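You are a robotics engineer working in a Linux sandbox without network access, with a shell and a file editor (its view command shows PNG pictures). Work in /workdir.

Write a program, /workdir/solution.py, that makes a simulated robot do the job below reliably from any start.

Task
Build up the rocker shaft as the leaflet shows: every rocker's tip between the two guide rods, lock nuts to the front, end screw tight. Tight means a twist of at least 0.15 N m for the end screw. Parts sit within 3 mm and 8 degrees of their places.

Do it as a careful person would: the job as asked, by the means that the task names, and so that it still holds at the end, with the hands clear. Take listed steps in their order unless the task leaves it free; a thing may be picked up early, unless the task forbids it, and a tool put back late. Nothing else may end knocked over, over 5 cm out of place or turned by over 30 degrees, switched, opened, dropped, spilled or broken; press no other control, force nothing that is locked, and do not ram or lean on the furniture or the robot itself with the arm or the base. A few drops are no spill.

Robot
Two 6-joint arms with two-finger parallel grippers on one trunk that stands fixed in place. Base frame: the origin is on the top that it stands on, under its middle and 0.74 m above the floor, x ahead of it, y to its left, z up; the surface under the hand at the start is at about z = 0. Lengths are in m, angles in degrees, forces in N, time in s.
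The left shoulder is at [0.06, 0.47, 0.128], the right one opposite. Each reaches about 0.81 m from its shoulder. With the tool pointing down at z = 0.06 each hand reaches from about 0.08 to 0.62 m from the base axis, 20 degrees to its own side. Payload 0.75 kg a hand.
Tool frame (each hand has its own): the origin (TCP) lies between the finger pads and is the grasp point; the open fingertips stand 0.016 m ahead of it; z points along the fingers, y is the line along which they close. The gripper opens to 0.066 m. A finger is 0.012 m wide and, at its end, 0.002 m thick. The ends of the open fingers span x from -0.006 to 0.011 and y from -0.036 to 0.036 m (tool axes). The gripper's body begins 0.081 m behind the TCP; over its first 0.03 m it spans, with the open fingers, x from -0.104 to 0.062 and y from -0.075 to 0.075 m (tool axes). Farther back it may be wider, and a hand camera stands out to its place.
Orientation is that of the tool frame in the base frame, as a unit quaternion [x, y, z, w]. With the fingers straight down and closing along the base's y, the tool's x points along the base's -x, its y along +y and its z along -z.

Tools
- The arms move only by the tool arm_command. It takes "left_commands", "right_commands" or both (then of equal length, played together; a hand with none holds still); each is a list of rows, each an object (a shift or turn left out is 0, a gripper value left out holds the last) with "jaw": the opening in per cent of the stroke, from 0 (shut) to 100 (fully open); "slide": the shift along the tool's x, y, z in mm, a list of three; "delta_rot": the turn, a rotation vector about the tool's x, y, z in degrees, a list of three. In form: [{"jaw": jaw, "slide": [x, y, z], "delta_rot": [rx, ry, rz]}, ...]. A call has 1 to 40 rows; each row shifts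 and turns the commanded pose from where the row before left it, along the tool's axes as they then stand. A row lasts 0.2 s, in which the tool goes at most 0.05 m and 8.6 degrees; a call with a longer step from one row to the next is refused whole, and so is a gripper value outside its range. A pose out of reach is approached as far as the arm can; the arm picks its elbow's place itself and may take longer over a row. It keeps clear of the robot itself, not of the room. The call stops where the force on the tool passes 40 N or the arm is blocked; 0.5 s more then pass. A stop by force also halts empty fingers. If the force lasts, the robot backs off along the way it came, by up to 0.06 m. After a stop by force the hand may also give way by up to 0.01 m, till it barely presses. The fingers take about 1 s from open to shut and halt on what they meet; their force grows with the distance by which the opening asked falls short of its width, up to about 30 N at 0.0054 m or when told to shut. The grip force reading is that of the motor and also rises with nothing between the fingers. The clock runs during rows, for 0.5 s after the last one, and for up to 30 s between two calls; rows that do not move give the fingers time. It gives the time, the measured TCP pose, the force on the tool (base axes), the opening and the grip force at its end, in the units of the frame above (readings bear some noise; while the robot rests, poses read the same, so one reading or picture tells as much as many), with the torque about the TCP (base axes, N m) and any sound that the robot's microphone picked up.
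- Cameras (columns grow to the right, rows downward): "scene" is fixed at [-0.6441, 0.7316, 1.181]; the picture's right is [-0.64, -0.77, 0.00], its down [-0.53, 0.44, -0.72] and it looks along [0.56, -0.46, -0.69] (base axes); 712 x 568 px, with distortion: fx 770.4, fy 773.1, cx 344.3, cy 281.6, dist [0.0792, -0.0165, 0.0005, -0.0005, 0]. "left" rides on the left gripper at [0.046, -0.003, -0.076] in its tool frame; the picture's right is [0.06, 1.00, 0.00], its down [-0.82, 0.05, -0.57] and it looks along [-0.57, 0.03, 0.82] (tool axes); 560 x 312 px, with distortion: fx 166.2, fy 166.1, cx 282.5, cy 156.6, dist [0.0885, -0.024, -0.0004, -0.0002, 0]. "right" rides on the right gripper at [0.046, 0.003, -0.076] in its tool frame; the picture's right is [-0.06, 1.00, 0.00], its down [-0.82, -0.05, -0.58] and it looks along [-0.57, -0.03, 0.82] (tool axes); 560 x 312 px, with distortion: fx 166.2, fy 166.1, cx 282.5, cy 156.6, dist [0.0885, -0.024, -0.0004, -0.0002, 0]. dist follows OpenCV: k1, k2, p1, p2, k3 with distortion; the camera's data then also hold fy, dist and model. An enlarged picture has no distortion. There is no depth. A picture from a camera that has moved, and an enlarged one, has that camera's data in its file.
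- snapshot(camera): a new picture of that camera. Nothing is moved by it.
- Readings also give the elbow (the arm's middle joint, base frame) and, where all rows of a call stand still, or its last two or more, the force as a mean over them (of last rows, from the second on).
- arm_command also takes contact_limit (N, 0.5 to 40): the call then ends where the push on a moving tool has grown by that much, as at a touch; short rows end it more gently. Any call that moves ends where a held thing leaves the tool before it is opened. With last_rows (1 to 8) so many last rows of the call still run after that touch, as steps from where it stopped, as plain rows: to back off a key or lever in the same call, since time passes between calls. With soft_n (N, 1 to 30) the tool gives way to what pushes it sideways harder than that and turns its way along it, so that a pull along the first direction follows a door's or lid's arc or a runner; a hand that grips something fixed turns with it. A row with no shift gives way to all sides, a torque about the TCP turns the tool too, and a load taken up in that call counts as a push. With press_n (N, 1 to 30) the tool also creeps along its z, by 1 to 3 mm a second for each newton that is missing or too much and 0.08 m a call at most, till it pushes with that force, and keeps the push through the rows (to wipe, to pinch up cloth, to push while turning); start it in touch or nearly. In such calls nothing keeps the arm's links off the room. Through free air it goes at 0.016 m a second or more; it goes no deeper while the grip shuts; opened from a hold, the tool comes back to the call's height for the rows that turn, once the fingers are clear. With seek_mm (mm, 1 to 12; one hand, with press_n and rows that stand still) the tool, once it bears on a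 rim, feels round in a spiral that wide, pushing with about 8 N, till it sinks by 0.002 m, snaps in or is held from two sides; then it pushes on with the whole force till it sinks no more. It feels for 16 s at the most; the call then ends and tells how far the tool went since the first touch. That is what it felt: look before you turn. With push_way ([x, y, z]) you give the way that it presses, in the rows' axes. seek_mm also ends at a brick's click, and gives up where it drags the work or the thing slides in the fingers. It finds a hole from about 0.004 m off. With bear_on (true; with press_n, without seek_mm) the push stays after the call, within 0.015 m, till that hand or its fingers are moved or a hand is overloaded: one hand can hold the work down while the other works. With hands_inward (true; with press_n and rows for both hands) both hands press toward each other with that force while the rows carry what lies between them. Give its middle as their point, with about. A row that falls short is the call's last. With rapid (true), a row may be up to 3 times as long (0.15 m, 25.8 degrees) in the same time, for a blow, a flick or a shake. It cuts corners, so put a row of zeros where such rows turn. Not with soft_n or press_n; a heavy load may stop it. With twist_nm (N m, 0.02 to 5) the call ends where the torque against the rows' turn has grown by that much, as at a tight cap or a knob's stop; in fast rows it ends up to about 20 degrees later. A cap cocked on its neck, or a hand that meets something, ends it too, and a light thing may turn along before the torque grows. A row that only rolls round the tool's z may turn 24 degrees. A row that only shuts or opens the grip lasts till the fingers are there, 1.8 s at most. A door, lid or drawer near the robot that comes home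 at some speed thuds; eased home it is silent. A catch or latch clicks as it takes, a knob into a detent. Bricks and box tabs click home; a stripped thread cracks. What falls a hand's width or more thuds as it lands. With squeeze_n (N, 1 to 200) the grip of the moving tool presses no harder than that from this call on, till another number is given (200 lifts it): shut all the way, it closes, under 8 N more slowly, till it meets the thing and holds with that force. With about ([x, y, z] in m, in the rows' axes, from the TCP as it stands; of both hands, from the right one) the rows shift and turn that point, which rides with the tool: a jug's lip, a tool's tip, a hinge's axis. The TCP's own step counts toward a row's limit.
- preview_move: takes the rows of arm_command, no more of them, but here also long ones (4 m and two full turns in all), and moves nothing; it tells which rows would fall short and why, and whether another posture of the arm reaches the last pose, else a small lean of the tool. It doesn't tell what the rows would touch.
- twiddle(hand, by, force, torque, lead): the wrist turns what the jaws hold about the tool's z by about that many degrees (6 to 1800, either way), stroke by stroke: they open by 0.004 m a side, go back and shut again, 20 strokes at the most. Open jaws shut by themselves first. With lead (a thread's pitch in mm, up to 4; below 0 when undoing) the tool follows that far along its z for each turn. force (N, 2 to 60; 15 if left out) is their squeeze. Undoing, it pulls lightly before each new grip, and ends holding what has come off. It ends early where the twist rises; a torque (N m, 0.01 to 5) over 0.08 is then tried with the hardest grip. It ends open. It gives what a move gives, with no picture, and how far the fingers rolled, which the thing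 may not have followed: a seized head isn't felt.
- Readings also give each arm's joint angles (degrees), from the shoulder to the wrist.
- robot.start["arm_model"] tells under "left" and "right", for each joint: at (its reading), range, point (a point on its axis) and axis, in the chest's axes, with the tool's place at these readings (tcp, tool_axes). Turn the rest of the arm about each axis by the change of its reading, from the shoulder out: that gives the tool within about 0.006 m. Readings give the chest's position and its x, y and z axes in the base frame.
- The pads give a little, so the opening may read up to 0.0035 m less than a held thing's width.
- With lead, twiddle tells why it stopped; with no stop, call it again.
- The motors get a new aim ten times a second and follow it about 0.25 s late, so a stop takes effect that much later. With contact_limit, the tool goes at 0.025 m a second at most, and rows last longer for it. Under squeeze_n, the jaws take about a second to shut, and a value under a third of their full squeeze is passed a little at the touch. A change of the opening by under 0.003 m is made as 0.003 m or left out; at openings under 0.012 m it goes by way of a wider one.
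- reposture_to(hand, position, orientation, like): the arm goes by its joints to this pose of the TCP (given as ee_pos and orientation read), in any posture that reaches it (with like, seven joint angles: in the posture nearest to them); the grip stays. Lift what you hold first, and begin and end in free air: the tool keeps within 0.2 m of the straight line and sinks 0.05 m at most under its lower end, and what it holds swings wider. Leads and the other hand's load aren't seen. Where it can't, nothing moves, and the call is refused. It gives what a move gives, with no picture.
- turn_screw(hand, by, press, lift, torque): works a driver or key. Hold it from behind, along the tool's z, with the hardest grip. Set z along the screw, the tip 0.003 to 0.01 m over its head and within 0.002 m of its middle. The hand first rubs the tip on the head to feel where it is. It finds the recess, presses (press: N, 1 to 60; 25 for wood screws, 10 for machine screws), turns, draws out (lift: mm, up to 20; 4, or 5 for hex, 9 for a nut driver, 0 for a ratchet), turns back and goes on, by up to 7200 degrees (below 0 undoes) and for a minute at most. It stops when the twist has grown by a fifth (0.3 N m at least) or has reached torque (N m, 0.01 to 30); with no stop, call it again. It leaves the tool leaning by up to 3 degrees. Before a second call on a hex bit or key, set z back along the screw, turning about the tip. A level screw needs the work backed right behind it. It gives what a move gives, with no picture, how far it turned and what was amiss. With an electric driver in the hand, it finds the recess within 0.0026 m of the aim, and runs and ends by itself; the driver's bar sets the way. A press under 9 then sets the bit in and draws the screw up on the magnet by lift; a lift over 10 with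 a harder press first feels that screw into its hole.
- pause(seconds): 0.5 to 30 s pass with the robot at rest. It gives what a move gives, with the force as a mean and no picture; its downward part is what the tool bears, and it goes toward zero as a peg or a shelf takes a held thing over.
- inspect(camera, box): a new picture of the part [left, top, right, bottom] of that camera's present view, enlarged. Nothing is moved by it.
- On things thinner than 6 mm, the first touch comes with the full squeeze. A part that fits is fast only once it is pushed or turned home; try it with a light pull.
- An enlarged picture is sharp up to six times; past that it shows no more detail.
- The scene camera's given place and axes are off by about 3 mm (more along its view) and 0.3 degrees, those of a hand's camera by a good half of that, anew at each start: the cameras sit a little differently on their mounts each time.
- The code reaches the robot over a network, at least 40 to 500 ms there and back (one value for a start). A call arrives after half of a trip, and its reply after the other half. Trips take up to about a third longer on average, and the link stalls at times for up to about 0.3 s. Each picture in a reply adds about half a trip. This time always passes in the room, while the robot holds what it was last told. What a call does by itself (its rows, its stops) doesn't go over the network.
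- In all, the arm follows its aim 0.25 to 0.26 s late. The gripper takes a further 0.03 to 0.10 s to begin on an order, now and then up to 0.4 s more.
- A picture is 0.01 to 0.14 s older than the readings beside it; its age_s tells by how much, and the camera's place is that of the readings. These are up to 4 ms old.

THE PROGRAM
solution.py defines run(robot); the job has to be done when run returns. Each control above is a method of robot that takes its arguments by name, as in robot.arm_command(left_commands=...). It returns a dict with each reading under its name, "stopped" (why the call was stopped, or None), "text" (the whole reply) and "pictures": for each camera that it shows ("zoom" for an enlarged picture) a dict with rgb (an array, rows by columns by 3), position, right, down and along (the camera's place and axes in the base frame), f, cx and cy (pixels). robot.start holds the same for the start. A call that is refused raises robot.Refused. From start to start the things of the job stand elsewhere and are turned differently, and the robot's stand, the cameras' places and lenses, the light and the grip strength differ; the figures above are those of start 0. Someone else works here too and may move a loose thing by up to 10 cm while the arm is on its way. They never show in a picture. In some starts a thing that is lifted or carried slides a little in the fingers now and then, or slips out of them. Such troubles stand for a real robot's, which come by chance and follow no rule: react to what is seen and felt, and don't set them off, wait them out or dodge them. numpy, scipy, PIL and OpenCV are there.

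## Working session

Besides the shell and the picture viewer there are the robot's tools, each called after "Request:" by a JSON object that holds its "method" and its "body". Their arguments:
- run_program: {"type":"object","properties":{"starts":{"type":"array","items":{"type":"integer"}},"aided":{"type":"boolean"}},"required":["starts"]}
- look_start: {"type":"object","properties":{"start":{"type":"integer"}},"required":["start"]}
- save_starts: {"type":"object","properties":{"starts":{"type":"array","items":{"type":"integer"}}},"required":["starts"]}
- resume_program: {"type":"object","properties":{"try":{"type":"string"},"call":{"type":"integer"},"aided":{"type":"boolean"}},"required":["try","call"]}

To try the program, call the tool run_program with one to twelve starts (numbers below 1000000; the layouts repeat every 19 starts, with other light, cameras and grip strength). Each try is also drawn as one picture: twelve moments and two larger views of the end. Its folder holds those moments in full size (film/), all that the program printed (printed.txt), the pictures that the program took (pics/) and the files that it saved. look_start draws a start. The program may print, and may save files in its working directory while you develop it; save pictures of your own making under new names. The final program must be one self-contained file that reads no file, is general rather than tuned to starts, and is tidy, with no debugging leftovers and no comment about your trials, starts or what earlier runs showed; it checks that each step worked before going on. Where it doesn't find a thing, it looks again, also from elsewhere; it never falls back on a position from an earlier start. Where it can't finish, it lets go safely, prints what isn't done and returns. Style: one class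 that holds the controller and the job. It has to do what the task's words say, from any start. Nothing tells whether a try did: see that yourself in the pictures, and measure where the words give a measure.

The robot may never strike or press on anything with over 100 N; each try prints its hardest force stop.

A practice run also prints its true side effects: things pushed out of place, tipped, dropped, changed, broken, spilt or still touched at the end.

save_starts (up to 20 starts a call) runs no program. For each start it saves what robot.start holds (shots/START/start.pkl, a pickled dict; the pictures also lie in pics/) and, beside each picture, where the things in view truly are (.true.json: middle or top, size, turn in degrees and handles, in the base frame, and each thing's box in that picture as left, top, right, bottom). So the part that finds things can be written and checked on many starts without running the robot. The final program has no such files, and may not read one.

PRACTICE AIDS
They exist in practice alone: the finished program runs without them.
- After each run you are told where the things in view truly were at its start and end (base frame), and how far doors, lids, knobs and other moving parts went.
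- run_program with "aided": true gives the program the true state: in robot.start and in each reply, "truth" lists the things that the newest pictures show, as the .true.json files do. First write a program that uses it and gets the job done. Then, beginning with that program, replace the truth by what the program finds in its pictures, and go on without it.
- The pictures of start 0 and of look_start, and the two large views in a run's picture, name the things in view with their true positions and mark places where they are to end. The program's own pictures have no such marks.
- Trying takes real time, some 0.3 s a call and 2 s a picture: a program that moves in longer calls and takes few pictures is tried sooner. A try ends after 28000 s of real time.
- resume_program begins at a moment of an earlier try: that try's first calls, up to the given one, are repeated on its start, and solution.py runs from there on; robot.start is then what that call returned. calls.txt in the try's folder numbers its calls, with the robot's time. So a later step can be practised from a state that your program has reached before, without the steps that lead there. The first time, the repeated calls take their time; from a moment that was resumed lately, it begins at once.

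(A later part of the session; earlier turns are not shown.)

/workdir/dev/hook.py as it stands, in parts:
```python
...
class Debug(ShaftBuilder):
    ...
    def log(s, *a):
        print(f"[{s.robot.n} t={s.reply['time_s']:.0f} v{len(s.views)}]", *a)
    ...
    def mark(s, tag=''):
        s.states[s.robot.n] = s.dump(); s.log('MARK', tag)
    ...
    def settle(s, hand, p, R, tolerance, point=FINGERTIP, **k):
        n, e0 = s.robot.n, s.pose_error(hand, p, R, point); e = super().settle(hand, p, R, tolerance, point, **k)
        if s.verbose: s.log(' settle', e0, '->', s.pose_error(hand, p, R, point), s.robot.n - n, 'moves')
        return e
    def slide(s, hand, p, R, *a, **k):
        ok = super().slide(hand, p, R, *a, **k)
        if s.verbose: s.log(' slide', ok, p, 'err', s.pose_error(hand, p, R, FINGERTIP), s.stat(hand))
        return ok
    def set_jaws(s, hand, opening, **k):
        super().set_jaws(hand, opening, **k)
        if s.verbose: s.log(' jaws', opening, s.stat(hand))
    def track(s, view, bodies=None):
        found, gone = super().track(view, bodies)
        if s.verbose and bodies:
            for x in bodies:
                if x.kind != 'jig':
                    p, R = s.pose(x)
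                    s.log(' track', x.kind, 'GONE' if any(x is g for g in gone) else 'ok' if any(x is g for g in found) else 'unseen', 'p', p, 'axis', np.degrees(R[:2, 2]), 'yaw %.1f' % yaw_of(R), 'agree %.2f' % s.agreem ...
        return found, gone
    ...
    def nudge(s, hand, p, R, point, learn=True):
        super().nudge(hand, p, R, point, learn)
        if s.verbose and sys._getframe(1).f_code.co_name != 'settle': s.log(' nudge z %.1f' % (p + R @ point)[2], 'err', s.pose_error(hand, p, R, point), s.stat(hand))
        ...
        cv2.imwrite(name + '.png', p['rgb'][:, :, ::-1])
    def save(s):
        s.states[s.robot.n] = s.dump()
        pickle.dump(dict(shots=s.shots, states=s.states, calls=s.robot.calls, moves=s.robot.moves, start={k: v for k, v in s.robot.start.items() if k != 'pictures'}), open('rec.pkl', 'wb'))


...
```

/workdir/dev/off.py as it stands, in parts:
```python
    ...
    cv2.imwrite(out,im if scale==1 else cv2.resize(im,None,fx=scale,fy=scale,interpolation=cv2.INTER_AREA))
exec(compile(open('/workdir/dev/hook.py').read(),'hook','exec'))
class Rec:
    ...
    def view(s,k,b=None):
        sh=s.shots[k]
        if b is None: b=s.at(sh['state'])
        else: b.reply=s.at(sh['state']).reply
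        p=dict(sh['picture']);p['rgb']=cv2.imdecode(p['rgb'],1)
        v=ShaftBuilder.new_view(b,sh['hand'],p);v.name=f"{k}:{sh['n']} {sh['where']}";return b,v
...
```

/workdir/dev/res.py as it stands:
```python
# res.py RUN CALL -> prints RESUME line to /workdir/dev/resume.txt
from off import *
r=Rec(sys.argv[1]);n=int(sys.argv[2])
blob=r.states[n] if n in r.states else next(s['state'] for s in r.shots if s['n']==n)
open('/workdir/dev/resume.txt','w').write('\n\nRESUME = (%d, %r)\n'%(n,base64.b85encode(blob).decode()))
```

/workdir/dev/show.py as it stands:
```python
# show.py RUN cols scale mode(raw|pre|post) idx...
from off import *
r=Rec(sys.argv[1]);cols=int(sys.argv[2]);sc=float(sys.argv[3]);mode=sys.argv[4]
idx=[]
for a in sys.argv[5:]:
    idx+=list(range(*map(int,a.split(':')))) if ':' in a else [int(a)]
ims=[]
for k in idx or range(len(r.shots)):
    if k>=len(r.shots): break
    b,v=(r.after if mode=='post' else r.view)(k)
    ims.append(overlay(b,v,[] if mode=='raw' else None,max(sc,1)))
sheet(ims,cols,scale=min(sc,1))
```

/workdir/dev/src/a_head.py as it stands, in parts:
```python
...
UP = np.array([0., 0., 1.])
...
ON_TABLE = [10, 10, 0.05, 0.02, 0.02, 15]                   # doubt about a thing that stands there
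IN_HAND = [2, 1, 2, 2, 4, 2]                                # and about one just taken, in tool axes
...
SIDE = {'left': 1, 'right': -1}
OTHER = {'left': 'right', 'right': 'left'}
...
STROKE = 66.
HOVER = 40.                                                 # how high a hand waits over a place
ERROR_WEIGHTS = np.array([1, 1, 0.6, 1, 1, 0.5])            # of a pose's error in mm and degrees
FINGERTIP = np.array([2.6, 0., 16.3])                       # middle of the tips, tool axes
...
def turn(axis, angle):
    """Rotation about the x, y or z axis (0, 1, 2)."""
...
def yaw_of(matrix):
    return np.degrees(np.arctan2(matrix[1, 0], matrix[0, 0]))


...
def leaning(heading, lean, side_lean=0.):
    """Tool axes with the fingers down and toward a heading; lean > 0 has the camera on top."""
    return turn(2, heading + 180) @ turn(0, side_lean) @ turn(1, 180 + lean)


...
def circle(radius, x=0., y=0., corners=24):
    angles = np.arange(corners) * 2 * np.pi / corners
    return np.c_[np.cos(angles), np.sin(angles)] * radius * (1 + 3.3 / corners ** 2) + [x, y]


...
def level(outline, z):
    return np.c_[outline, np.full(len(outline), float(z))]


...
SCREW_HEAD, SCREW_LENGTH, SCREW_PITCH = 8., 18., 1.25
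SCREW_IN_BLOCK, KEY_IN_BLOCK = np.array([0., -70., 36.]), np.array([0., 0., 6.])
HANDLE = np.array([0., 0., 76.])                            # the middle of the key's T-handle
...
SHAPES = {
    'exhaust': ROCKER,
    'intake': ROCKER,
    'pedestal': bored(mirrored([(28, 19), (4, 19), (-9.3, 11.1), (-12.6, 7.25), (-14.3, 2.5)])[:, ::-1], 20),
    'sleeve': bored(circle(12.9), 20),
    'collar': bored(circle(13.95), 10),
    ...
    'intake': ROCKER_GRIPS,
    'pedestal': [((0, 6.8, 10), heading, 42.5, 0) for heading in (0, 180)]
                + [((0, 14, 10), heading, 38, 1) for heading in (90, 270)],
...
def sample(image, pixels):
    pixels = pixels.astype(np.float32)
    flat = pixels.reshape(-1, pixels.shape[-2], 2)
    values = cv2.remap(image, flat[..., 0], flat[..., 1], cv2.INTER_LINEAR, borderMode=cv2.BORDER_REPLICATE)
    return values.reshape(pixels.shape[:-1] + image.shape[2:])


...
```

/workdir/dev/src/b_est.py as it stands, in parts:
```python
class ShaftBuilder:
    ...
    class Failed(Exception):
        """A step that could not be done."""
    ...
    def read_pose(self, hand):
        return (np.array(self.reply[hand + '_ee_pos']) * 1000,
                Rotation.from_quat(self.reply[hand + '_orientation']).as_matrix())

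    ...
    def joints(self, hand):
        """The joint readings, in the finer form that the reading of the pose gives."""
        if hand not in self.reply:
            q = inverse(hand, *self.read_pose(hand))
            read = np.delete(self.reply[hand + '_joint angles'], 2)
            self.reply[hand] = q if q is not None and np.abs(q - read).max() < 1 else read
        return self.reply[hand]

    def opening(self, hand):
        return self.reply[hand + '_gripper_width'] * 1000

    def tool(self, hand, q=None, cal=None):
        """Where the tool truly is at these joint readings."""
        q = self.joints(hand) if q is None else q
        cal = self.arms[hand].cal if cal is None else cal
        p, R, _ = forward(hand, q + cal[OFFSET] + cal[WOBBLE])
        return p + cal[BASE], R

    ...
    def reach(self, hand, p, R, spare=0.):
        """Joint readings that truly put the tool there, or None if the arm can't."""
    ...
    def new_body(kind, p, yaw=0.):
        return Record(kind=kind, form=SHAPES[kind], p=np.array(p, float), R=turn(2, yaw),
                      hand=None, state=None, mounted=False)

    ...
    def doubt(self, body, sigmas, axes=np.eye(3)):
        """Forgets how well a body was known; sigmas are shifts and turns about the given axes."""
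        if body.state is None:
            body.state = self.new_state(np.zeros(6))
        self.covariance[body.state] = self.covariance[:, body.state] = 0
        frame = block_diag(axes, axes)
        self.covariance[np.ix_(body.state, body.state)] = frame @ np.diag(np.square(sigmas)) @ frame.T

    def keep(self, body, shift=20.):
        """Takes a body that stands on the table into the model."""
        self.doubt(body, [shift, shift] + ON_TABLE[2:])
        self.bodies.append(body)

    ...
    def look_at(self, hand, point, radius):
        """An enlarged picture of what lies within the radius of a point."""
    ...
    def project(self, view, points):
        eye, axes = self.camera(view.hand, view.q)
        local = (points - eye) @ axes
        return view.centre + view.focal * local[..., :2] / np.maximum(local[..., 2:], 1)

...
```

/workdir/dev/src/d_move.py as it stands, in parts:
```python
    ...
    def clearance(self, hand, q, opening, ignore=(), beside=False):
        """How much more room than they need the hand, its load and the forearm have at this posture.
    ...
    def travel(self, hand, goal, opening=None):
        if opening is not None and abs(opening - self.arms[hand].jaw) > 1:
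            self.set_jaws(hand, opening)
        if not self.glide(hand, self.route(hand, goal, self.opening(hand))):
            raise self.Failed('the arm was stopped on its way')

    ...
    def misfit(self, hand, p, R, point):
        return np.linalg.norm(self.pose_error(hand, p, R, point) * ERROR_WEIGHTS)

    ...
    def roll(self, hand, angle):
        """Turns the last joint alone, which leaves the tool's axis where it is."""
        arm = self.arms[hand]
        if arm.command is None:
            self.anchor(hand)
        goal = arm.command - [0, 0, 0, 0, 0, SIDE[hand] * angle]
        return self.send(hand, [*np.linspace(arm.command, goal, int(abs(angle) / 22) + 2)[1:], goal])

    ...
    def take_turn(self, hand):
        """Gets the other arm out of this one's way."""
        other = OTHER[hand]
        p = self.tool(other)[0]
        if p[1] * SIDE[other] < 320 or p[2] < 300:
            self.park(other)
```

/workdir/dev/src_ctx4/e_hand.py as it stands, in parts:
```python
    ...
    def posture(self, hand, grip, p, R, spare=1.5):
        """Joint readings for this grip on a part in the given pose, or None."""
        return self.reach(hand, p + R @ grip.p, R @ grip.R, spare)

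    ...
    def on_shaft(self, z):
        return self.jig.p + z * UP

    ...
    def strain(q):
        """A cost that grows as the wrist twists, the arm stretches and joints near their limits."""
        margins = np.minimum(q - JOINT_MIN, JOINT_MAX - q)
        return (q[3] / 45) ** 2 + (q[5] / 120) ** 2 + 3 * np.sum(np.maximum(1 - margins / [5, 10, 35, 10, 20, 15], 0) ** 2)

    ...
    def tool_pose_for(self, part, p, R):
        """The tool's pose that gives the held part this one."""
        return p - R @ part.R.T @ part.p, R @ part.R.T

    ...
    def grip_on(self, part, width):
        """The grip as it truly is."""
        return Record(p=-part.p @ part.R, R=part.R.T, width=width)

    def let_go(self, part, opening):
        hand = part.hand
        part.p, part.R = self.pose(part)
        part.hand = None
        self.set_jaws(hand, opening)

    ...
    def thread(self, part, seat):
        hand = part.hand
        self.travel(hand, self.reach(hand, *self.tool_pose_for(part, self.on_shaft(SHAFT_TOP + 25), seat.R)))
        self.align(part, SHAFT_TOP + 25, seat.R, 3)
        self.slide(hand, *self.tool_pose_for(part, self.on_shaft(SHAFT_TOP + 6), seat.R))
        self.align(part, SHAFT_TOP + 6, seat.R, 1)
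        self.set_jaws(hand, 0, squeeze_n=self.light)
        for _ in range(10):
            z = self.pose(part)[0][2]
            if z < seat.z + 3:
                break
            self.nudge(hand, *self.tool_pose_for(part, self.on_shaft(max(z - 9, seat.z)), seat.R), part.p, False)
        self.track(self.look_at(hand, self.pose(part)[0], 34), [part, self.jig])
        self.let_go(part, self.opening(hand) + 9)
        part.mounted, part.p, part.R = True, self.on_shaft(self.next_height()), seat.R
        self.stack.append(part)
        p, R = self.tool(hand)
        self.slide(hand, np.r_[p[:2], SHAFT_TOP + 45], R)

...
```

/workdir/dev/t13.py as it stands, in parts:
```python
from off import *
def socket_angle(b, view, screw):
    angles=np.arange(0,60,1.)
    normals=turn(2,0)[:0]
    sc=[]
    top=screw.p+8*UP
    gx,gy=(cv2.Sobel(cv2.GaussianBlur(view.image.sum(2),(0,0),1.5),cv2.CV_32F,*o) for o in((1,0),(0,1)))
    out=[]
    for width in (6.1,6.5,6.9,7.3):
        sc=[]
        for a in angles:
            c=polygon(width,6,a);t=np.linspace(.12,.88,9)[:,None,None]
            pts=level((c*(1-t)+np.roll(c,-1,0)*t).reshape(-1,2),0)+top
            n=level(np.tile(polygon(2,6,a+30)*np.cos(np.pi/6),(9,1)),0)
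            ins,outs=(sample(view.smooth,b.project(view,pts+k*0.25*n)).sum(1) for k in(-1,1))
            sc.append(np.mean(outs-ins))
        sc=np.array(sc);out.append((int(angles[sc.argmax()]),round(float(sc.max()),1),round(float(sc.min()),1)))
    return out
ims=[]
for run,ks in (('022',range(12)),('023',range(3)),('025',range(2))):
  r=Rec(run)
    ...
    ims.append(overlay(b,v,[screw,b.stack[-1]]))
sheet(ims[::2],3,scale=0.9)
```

View /workdir/v/a.png

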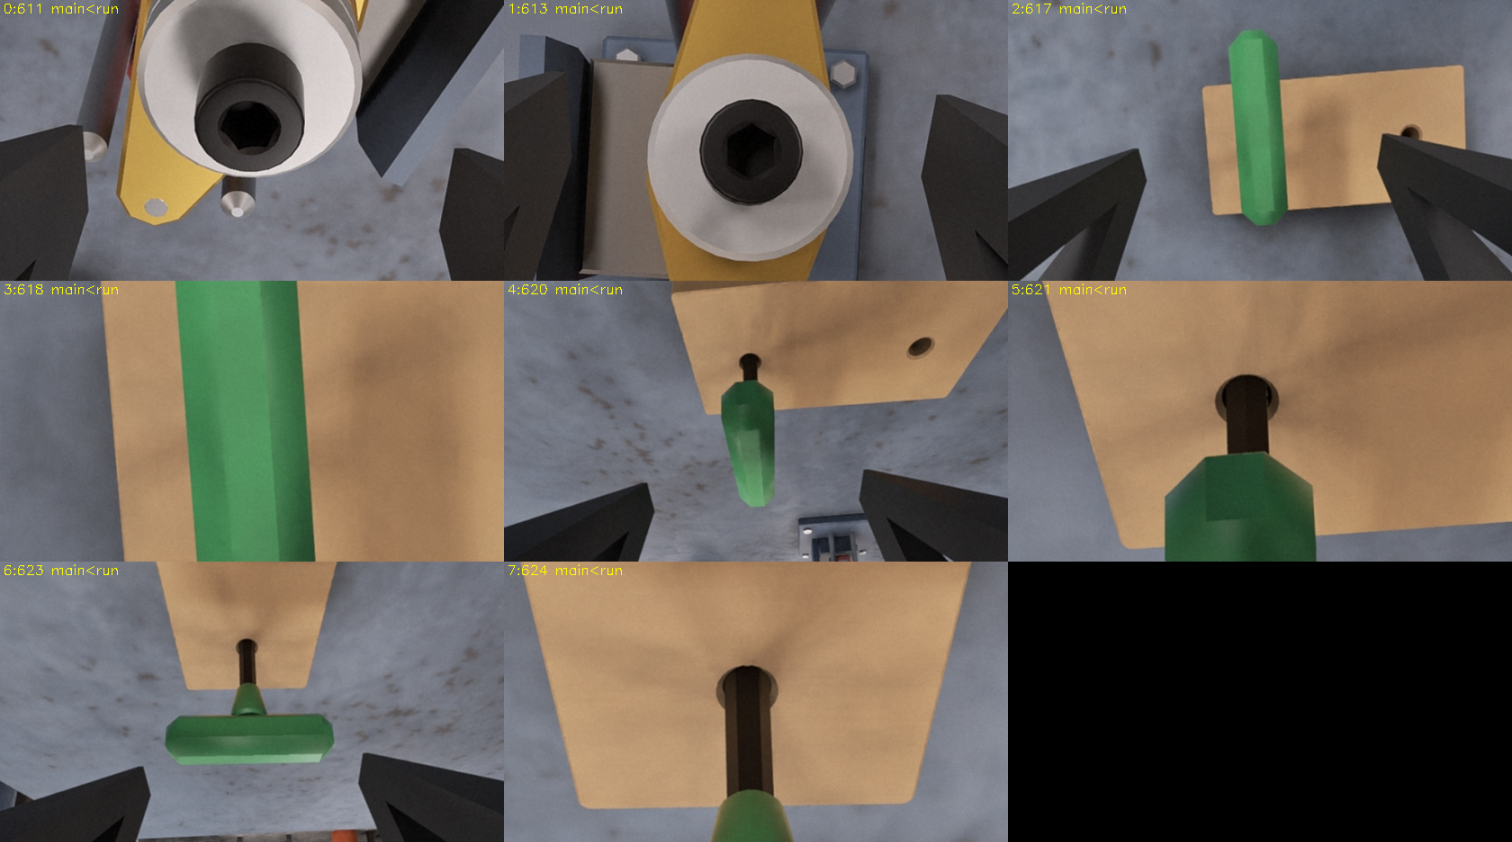

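```bash
cd /workdir/dev; sed -i "s/('023',range(3))/('023',range(2))/; s/sheet(ims\[::2\],3,scale=0.9)/sheet([ims[k] for k in (1,3,6,9,14,15)],3,scale=0.9)/" t13.py; python3 t13.py | tail -2
```

```text
025 0 3 [  0.7    0.09 265.66] 0.26 -178.0 32.0 agree 0.99 0.71 0.31 [(37, 3.6, 3.0), (17, 4.3, 3.9), (1, 6.2, 5.7), (6, 5.9, 5.4)]
025 1 3 [  0.25  -0.01 265.34] 0.26 -178.0 32.0 agree 1.00 1.00 0.96 [(33, 4.6, 2.8), (47, 2.7, 2.4), (0, 2.3, 1.4), (1, 1.7, 1.3)]
```

View /workdir/v/a.png

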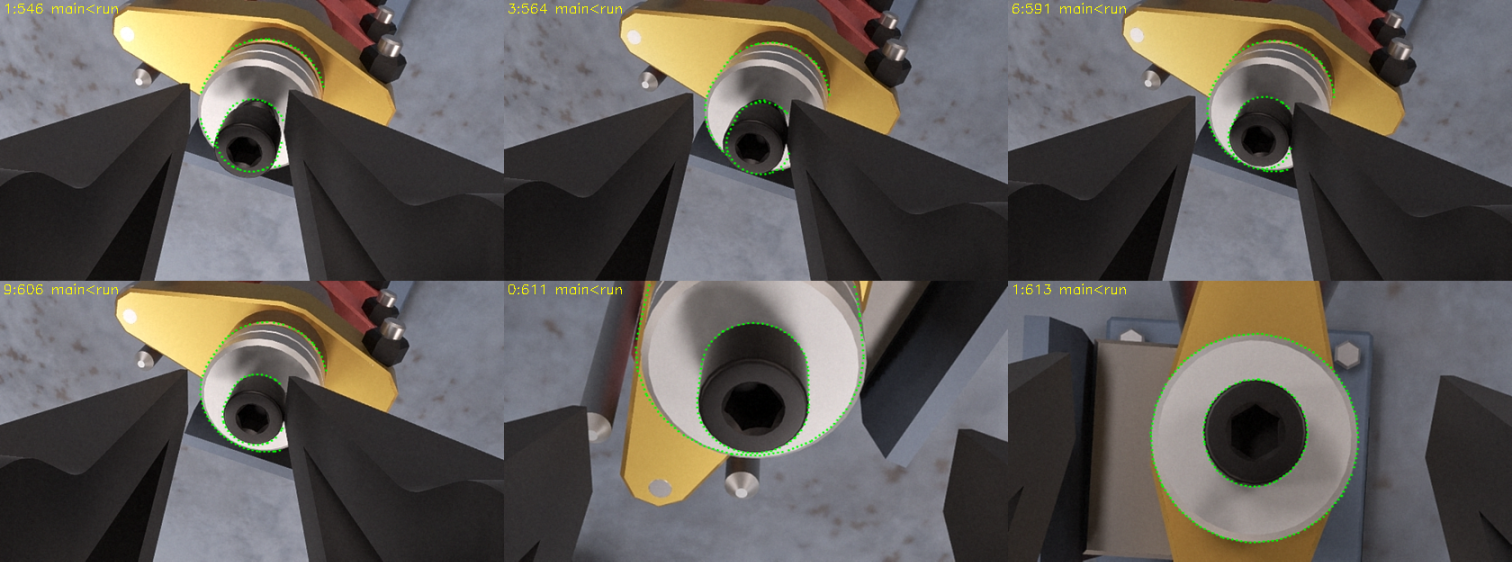

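```bash
cd /workdir/dev; python3 - <<'EOF'
s=open('t13.py').read()
a=s.index('def socket_angle');b=s.index('ims=[]')
s=s[:a]+'''def socket_angle(b, view, screw):
    out=[]
    for r0,r1 in((2.8,3.7),(3.0,3.5),(2.5,3.3)):
        ring=circle(1,corners=96)
        I=np.mean([sample(view.smooth,b.project(view,level(ring*r,7.6)+screw.p)).sum(1) for r in np.linspace(r0,r1,6)],0)
        h=np.fft.fft(I)/96
        out.append((round(float(-np.degrees(np.angle(-h[6]))/6%60),1),round(abs(h[6]),2),round(float(np.abs(h[[4,5,7,8]]).mean()),2)))
    return out
'''+s[b:]
open('t13.py','w').write(s)
EOF
python3 t13.py | cut -c1-200 | sed 's/np.float..//g'
```

```text
022 0 3 [ -0.06   0.35 272.16] 0.267 118.0 28.0 agree 0.88 0.80 0.79 [(28.0, (0.51), 0.24), (27.6, (0.63), 0.26), (28.5, (0.51), 0.25)]
022 1 3 [ -0.22   0.1  269.99] 0.266 -175.0 35.0 agree 0.62 0.79 0.28 [(0.6, (0.35), 0.31), (0.0, (0.47), 0.39), (7.3, (0.15), 0.2)]
022 2 3 [ -0.21   0.05 268.76] 0.265 -116.0 34.0 agree 0.63 0.96 0.10 [(5.1, (0.24), 0.29), (3.5, (0.31), 0.36), (13.6, (0.21), 0.17)]
022 3 3 [ -0.41   0.82 269.81] 0.264 -52.0 38.0 agree 0.60 0.96 0.22 [(29.8, (0.46), 0.49), (31.1, (0.51), 0.58), (33.6, (0.39), 0.34)]
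022 4 3 [ -0.07   0.05 268.47] 0.263 79.0 49.0 agree 0.95 0.96 0.79 [(45.8, (0.75), 0.57), (46.5, (0.99), 0.66), (47.0, (0.6), 0.4)]
022 5 3 [  0.03   0.02 268.36] 0.262 -165.0 45.0 agree 0.95 0.98 0.79 [(42.6, (0.42), 0.51), (41.1, (0.45), 0.56), (45.2, (0.49), 0.68)]
022 6 3 [  0.01   0.1  267.49] 0.261 -94.0 56.0 agree 0.97 0.98 0.83 [(52.7, (0.27), 0.55), (51.3, (0.25), 0.64), (53.7, (0.44), 0.63)]
022 7 3 [ -0.03   0.16 267.19] 0.261 128.0 38.0 agree 0.90 0.98 0.97 [(32.8, (0.31), 0.48), (31.0, (0.34), 0.53), (34.2, (0.41), 0.7)]
022 8 3 [  0.1   -0.11 265.87] 0.26 -37.0 53.0 agree 1.00 0.97 0.79 [(51.0, (0.91), 0.57), (51.4, (1.1), 0.65), (52.5, (0.89), 0.49)]
022 9 3 [  0.09  -0.12 265.42] 0.26 -178.0 32.0 agree 1.00 0.97 0.82 [(33.0, (0.78), 0.58), (32.8, (0.98), 0.65), (31.3, (0.75), 0.55)]
022 10 3 [  0.04  -0.1  265.49] 0.26 108.0 18.0 agree 1.00 0.97 0.60 [(20.8, (0.53), 0.31), (20.5, (0.71), 0.37), (18.9, (0.71), 0.31)]
022 11 3 [ -0.05   0.09 265.79] 0.26 108.0 18.0 agree 1.00 0.95 0.22 [(23.7, (0.68), 0.42), (23.2, (0.85), 0.5), (20.9, (0.9), 0.35)]
023 0 3 [  0.53  -0.51 264.48] 0.26 107.0 17.0 agree 0.98 0.85 0.67 [(16.1, (0.52), 0.18), (16.3, (0.71), 0.23), (17.4, (0.53), 0.17)]
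023 1 3 [  0.08   0.06 265.39] 0.26 104.0 14.0 agree 0.98 0.87 0.83 [(13.7, (0.36), 0.17), (13.8, (0.44), 0.16), (14.0, (0.43), 0.2)]
025 0 3 [  0.7    0.09 265.66] 0.26 -178.0 32.0 agree 0.99 0.71 0.31 [(33.8, (0.72), 0.14), (33.5, (1.03), 0.16), (34.4, (0.86), 0.21)]
025 1 3 [  0.25  -0.01 265.34] 0.26 -178.0 32.0 agree 1.00 1.00 0.96 [(33.8, (0.52), 0.22), (33.7, (0.79), 0.27), (33.0, (0.46), 0.26)]
```

```bash
cd /workdir; cat > dev/src/f_screw.py <<'EOF'

    # The end screw and its key.

    def the(self, kind):
        return next((body for body in self.bodies if body.kind == kind), None)

    def observe_end(self, thing, seat, watcher):
        """Looks at a held thing's lower end and the hole for it, with one camera or both."""
        for hand in [watcher] * bool(watcher) + [thing.hand]:
            mouth = seat.p + seat.form.height * UP
            if thing.kind == 'key':
                self.track(self.look_at(hand, mouth + 40 * UP, 55), [thing, seat, *self.stack[-3:]])
            self.track(self.look_at(hand, mouth + 3 * UP, 20), [thing, seat, *self.stack[-1:]])

    def insert(self, thing, seat, R, depth, tolerance, watcher=None):
        """Lowers the held screw or key so deep into the hole in the seat's top."""
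        hand, end = thing.hand, min(solid.low[2] for solid in thing.form.solids)

        def aim(height):
            pose = self.tool_pose_for(thing, seat.p + (seat.form.height + height - end) * UP, R)
            return *pose, thing.p + thing.R[:, 2] * end

        def height():
            return self.pose(thing)[0][2] + end - seat.p[2] - seat.form.height

        def line_up(above, allowed):
            for _ in range(4):
                self.settle(hand, *aim(above)[:2], 0.8 * allowed, aim(above)[2], tries=8)
                self.observe_end(thing, seat, watcher)
                if self.misfit(hand, *aim(above)) < allowed:
                    return

        self.travel(hand, self.reach(hand, *aim(16)[:2]))
        self.observe_end(thing, seat, watcher)
        line_up(9, 2.5)
        for _ in range(8):
            line_up(2.5, tolerance)
            for goal in (-1.5, -min(depth, 6)):
                self.nudge(hand, *aim(goal), False)
            self.observe_end(thing, seat, watcher)
            if height() < -2.5:
                break
            self.nudge(hand, *aim(4), False)
        else:
            raise self.Failed(f'the {thing.kind} did not go into its hole')
        self.set_jaws(hand, 0, squeeze_n=LIGHT_GRIP)
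        for _ in range(int(depth / 7)):
            self.nudge(hand, *aim(max(height() - 9, -depth)), False)

    def upright(self, point, depth):
        """The hand that stands most upright over a point, and its axes, with the point so deep between the tips."""
        options = []
        for hand, lean, swing in product(SIDE, range(0, 34, 2), range(-60, 45, 10)):
            R = leaning(SIDE[hand] * (90 + swing), -lean)
            postures = [self.reach(hand, point + rise * UP - R[:, 2] * (FINGERTIP[2] - depth), R, 1.5) for rise in (0, 20)]
            if all(q is not None for q in postures):
                options.append((lean ** 2 / 60 + self.strain(postures[0]), hand, R @ turn(2, SIDE[hand] * postures[0][5])))
        if not options:
            raise self.Failed('no hand reaches over the screw')
        return min(options, key=lambda option: option[0])[1:]

    def gauge_screw(self, screw, hand):
        """Measures how high the screw stands, and turns its model to the corners of its socket."""
        screw.p = self.on_shaft(screw.p[2])
        self.doubt(screw, [0.2, 0.2, 1.5, 0.1, 0.1, 0.1])
        found, _ = self.track(self.look_at(hand, screw.p, 26), [screw, *self.stack[-3:]])
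        if all(body is not screw for body in found):
            raise self.Failed('the screw is not in the shaft')
        view = self.look_at(hand, screw.p + SCREW_HEAD * UP, 10)
        self.track(view, [screw, self.stack[-1]])
        rings = [level(circle(radius, corners=96), SCREW_HEAD - 0.4) + screw.p for radius in np.linspace(2.7, 3.5, 6)]
        shades = sample(view.smooth, self.project(view, np.array(rings))).sum((0, 2))
        screw.R = turn(2, -np.degrees(np.angle(-np.fft.fft(shades)[6])) / 6)

    def twirl(self, screw, hand, R, angles):
        """Turns the screw's head between the fingertips by each angle, and then looks at it."""
        def aim(depth):
            return screw.p + (SCREW_HEAD - depth) * UP - R[:, 2] * FINGERTIP[2], R @ turn(2, -STROKE_ANGLE / 2)

        self.slide(hand, *aim(4), 5)
        self.settle(hand, *aim(4), 1.1, FINGERTIP * UP)
        for angle in angles:
            self.set_jaws(hand, 0, squeeze_n=10)
            whole = self.opening(hand) > 8 and self.roll(hand, angle)
            self.set_jaws(hand, 21)
            if not whole:
                break
            screw.p = screw.p - angle / 360 * SCREW_PITCH * UP
            self.roll(hand, -angle)
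        self.set_jaws(hand, 28)
        self.slide(hand, *aim(-10), 5)
        self.gauge_screw(screw, hand)

    def over_screw(self, screw):
        """Brings the hand that will twirl the screw over it."""
        hand, R = self.upright(screw.p + SCREW_HEAD * UP, 4)
        self.take_turn(hand)
        self.travel(hand, self.reach(hand, screw.p + (SCREW_HEAD + 12) * UP - R[:, 2] * FINGERTIP[2],
                                     R @ turn(2, -STROKE_ANGLE / 2)), 28)
        self.gauge_screw(screw, hand)
        return hand, R

    def key_turns(self, hand, grip, screw):
        """The yaws in which this grip can bring the key down into the screw, the best first."""
        options = []
        for yaw in range(-180, 180, 2):
            postures = [self.posture(hand, grip, screw.p + (SCREW_HEAD + rise) * UP, turn(2, yaw)) for rise in (-5, 16)]
            if all(q is not None for q in postures):
                options.append((self.strain(postures[1]), yaw))
        return [yaw for _, yaw in sorted(options)]

    def watch(self, hand, point):
        """Brings a hand to where it sees a point over the shaft from the side."""
        for swing in (30, 45, 15, 60, 0):
            heading = -SIDE[hand] * (90 + swing)
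            R = leaning(heading, 68)
            q = self.reach(hand, point - turn(2, heading)[:, 0] * 75 - R @ FINGERTIP, R, 2)
            if q is not None and self.clearance(hand, q, STROKE) > 5:
                return self.travel(hand, q, STROKE)
        raise self.Failed('no hand can watch the screw')

    def twist(self, hand):
        """The torque against a clockwise turn of the last joint, with that joint's friction."""
        return -np.dot(self.reply[hand + '_torque'], self.read_pose(hand)[1][:, 2])

    def find_standing_key(self, key, hand):
        self.doubt(key, [0.4, 0.4, 1.5, 1.5, 1.5, 6])
        found, _ = self.track(self.look_at(hand, key.p + key.R @ HANDLE - 25 * UP, 60), [key, *self.stack[-2:]])
        if all(body is not key for body in found):
            raise self.Failed('the key is not in the screw')
EOF
python3 - <<'EOF'
p='/workdir/dev/src/a_head.py';s=open(p).read()
s=s.replace('''HOVER = 40. ''','''LIGHT_GRIP = 5.                                             # N; lets a part find its own way
STROKE_ANGLE = 160.                                         # of one twirl of the screw
HOVER = 40. ''')
s=s.replace('''    'pedestal': [((0, 6.8, 10)''','''    'key': [(HANDLE - 4 * UP, heading, 16, 0) for heading in (0, 180)],
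    'pedestal': [((0, 6.8, 10)''')
open(p,'w').write(s)
p='/workdir/dev/src/e_hand.py';s=open(p).read()
s=s.replace("squeeze_n=self.light","squeeze_n=LIGHT_GRIP")
open(p,'w').write(s)
p='/workdir/dev/hook.py';s=open(p).read()
s=s.replace("if x.kind != 'jig':","if x.kind != 'jig' and not (x.mounted and x.state is s.jig.state):")
s=s.replace("    def save(s):","""    def true(s, *names):
        return [(t['name'][-5:], (np.array(t['centre']) * 1000).tolist(), t['yaw'], t['tilt']) for t in s.robot.truth or [] if t['name'] in names]
    def save(s):""")
open(p,'w').write(s)
EOF
cat > dev/e10.py <<'EOF'


def main(b):
    b.reply = b.robot.start
    b.jig.mounted = True
    for x in b.stack: x.state = b.jig.state; x.p = b.on_shaft(x.p[2])
    block, screw = b.the('block'), b.the('screw')
    block.p = block.p + block.R @ [0, 35, 0]; block.form = SHAPES['block']; b.doubt(block, ON_TABLE)
    key = b.new_body('key', block.p + KEY_IN_BLOCK, yaw_of(block.R)); b.keep(key, 6)
    screw.p = b.on_shaft(265.4)
    hand, R = b.over_screw(screw); b.log('over', hand, b.joints(hand), screw.p, yaw_of(screw.R) % 60, b.true('end screw'))
    b.twirl(screw, hand, R, [-160]); b.log(screw.p, yaw_of(screw.R) % 60, b.true('end screw'))
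    b.mark('gauged')
    plans = [p for p in b.plans(key, key.p, key.R, (-35, -40, -45))]
    for p in plans:
        p.turns = b.key_turns(p.hand, p.grip, screw); b.log(p.hand, p.cost, yaw_of(p.grip.R), np.degrees(np.arcsin(p.grip.R[2, 0])), p.turns[:1], len(p.turns))
    plan = next(p for p in plans if len(p.turns) > 28)
    hand, grip = plan.hand, plan.grip
    b.take_turn(hand)
    b.travel(hand, b.posture(hand, grip, key.p + HOVER * UP, key.R, 0), 40)
    for _ in range(2): b.track(b.look_at(hand, key.p + 50 * UP, 70), [key, block])
    b.slide(hand, key.p + key.R @ grip.p + 18 * UP, key.R @ grip.R)
    b.track(b.look_at(hand, key.p + 55 * UP, 50), [key, block]); b.log(b.true('hex key'))
    b.settle(hand, key.p + key.R @ grip.p + 18 * UP, key.R @ grip.R, 1.5)
    b.slide(hand, key.p + key.R @ grip.p + UP, key.R @ grip.R, 6)
    b.settle(hand, key.p + key.R @ grip.p, key.R @ grip.R, 1.0)
    b.set_jaws(hand, 0, squeeze_n=200)
    p, R = b.tool(hand)
    key.hand, key.p, key.R = hand, (key.p - p) @ R, R.T @ key.R
    b.doubt(key, IN_HAND)
    b.track(b.look_at(hand, b.pose(key)[0] + 50 * UP, 50), [key, block])
    b.slide(hand, p + HOVER * UP, R, 5)
    b.track(b.look_at(hand, b.pose(key)[0] + 35 * UP, 55), [key, block]); b.log(b.true('hex key'))
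    b.track(b.look_at(hand, b.pose(key)[0], 20), [key, block])
    b.mark('key in hand')
    b.watch(OTHER[hand], screw.p + 8 * UP)
    turns = b.key_turns(hand, b.grip_on(key, 16), screw)
    yaw = next(y for y in turns if abs((y - yaw_of(screw.R) + 30) % 60 - 30) <= 1)
    b.log('yaw', yaw, turns)
    b.mark('watching')
    b.insert(key, screw, turn(2, yaw), 4.5, 0.7, OTHER[hand])
    b.log(b.true('hex key', 'end screw'))
    b.mark('inserted')
    b.let_go(key, 36); key.mounted = True
    b.find_standing_key(key, hand); b.log(b.true('hex key', 'end screw'))
    b.look_at(OTHER[hand], key.p + 30 * UP, 60)
    b.mark('standing')
EOF
cd dev; python3 res.py 025 614; cd ..; dev/mk.sh dev/resume.txt dev/e10.py
```

```text
built
```

Request:
{"method": "resume_program", "body": {"try": "025_start7", "call": 614, "aided": true}}

```text
start 7: the program ran to its end; ended at 1243 s after 106 calls; force stops 0; side effects: rs intake2 was dropped, not set down; rs exhaust2 was dropped, not set down; rs stand2 was dropped, not set down; picture: runs/026_start7/film.png
truly, at the start (base frame, m): thrust collar middle [0.097, -0.033, 0.005], turned -120.0 degrees; exhaust rocker middle [0.124, 0.127, 0.008], turned -63.0 degrees; shaft pedestal middle [0.143, -0.201, 0.01], turned -114.0 degrees; intake rocker middle [0.2, 0.155, 0.008], turned -93.0 degrees; spacer sleeve middle [0.088, -0.121, 0.01], turned -106.0 degrees; intake rocker middle [0.267, 0.147, 0.008], turned -75.0 degrees; shaft pedestal middle [0.264, -0.183, 0.01], turned -77.0 degrees; exhaust rocker middle [0.211, 0.269, 0.008], turned -80.0 degrees; spacer sleeve middle [0.167, -0.272, 0.01], turned -98.0 degrees; exhaust rocker middle [0.334, 0.253, 0.008], turned -87.0 degrees; shaft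 pedestal middle [0.431, -0.16, 0.01], turned -104.0 degrees; intake rocker middle [0.342, 0.09, 0.008], turned -79.0 degrees; thrust collar middle [0.368, -0.086, 0.005], turned -73.0 degrees; shaft end cap middle [0.415, -0.227, 0.006], turned -56.0 degrees; end screw middle [0.257, -0.327, 0.031], turned -95.0 degrees; hex key middle [0.327, -0.332, 0.048], turned -95.0 degrees
truly, at the end (base frame, m): thrust collar middle [0.25, 0.005, 0.247], turned -165.0 degrees; exhaust rocker middle [0.248, 0.0, 0.198], turned -95.0 degrees; shaft pedestal middle [0.257, 0.005, 0.144], turned -90.0 degrees; intake rocker middle [0.249, -0.001, 0.126], turned -92.0 degrees; spacer sleeve middle [0.25, 0.005, 0.18], turned 144.0 degrees; intake rocker middle [0.249, -0.001, 0.234], turned -91.0 degrees; shaft pedestal middle [0.257, 0.005, 0.216], turned -91.0 degrees; exhaust rocker middle [0.249, -0.001, 0.162], turned -90.0 degrees; spacer sleeve middle [0.25, 0.005, 0.108], turned 119.0 degrees; exhaust rocker middle [0.249, -0.001, 0.054], turned -89.0 degrees; shaft pedestal middle [0.257, 0.005, 0.072], turned -90.0 degrees; intake rocker middle [0.249, -0.001, 0.09], turned -90.0 degrees; shaft end cap middle [0.25, 0.005, 0.259], turned -149.0 degrees; end screw middle [0.25, 0.005, 0.26], turned -103.0 degrees; hex key middle [0.1, -0.21, 0.008], turned -12.0 degrees; leaflet middle [0.532, 0.383, 0.133], turned -91.0 degrees
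 6.750968446589253 -7.016709298534876e-15 -45.00000000000001 [-112] 38
[635 t=1131 v7] [('x key', [326.0, -332.0, 48.0], -94.0, 0)]
[640 t=1139 v9] [('x key', [328.0, -332.0, 89.0], -94.0, 1)]
[641 t=1139 v10] MARK key in hand
[643 t=1146 v10] yaw 48 [68, 70, 66, 72, 64, 74, 62, 76, 60, 78, 58, 80, 56, 82, 84, 54, 86, 88, 52, 90, 92, 50, 94, 96, 48, 98, 100, 46, 102, 104, 44, 106]
[643 t=1146 v10] MARK watching
[718 t=1239 v46] [('screw', [250.0, 5.0, 260.0], -103.0, 0), ('x key', [249.0, 7.0, 304.0], 51.0, 27)]
[718 t=1239 v46] MARK inserted
   [719 arm_command]  heard: thud
Traceback (most recent call last):
  File "solution.py", line 1531, in run
    main(b)
    ~~~~^^^
  File "solution.py", line 1583, in main
    b.find_standing_key(key, hand); b.log(b.true('hex key', 'end screw'))
    ~~~~~~~~~~~~~~~~~~~^^^^^^^^^^^
  File "solution.py", line 1426, in find_standing_key
    raise self.Failed('the key is not in the screw')
<run_path>.ShaftBuilder.Failed: the key is not in the screw
```

```bash
cd /workdir; grep -v '^$' runs/026_start7/printed.txt | cut -c1-230 | head -130
```

```text
[618 t=1098 v2] over left [ 69.11  28.47  35.43  -2.93 103.77  79.77] [249.25   1.68 265.38] 34.09047947053719 [('screw', [250.0, 5.0, 260.0], -178.0, 0)]
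   [622 arm_command]  left hand out of reach, approached as far as the arm can: row 5 (row 5: joint 6 at its end (1 is at the shoulder); short by 0.002 m and 5.0 degrees)
[628 t=1116 v4] [249.3    1.7  265.67] 47.19662536094579 [('screw', [250.0, 5.0, 260.0], -103.0, 0)]
[628 t=1116 v4] MARK gauged
[628 t=1116 v4] right 3.8941842465819922 180.0 -34.99999999999999 [68] 33
[628 t=1116 v4] right 3.961493121140361 -7.016709298534876e-15 -34.99999999999999 [-112] 33
[628 t=1116 v4] right 4.724899718127052 180.0 -40.000000000000014 [68] 36
[628 t=1116 v4] right 5.101628925927963 -7.016709298534876e-15 -40.000000000000014 [-112] 36
[628 t=1116 v4] right 6.052256107696879 180.0 -45.00000000000001 [68] 38
[628 t=1116 v4] right 6.750968446589253 -7.016709298534876e-15 -45.00000000000001 [-112] 38
[635 t=1131 v7] [('x key', [326.0, -332.0, 48.0], -94.0, 0)]
[640 t=1139 v9] [('x key', [328.0, -332.0, 89.0], -94.0, 1)]
[641 t=1139 v10] MARK key in hand
[643 t=1146 v10] yaw 48 [68, 70, 66, 72, 64, 74, 62, 76, 60, 78, 58, 80, 56, 82, 84, 54, 86, 88, 52, 90, 92, 50, 94, 96, 48, 98, 100, 46, 102, 104, 44, 106]
[643 t=1146 v10] MARK watching
[718 t=1239 v46] [('screw', [250.0, 5.0, 260.0], -103.0, 0), ('x key', [249.0, 7.0, 304.0], 51.0, 27)]
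[718 t=1239 v46] MARK inserted
   [719 arm_command]  heard: thud
Traceback (most recent call last):
  File "solution.py", line 1531, in run
    main(b)
    ~~~~^^^
  File "solution.py", line 1583, in main
    b.find_standing_key(key, hand); b.log(b.true('hex key', 'end screw'))
    ~~~~~~~~~~~~~~~~~~~^^^^^^^^^^^
  File "solution.py", line 1426, in find_standing_key
    raise self.Failed('the key is not in the screw')
<run_path>.ShaftBuilder.Failed: the key is not in the screw
```

```bash
cd /workdir; python3 dev/show.py 026 4 0.7 post 4:24
```

```text
(no output)
```

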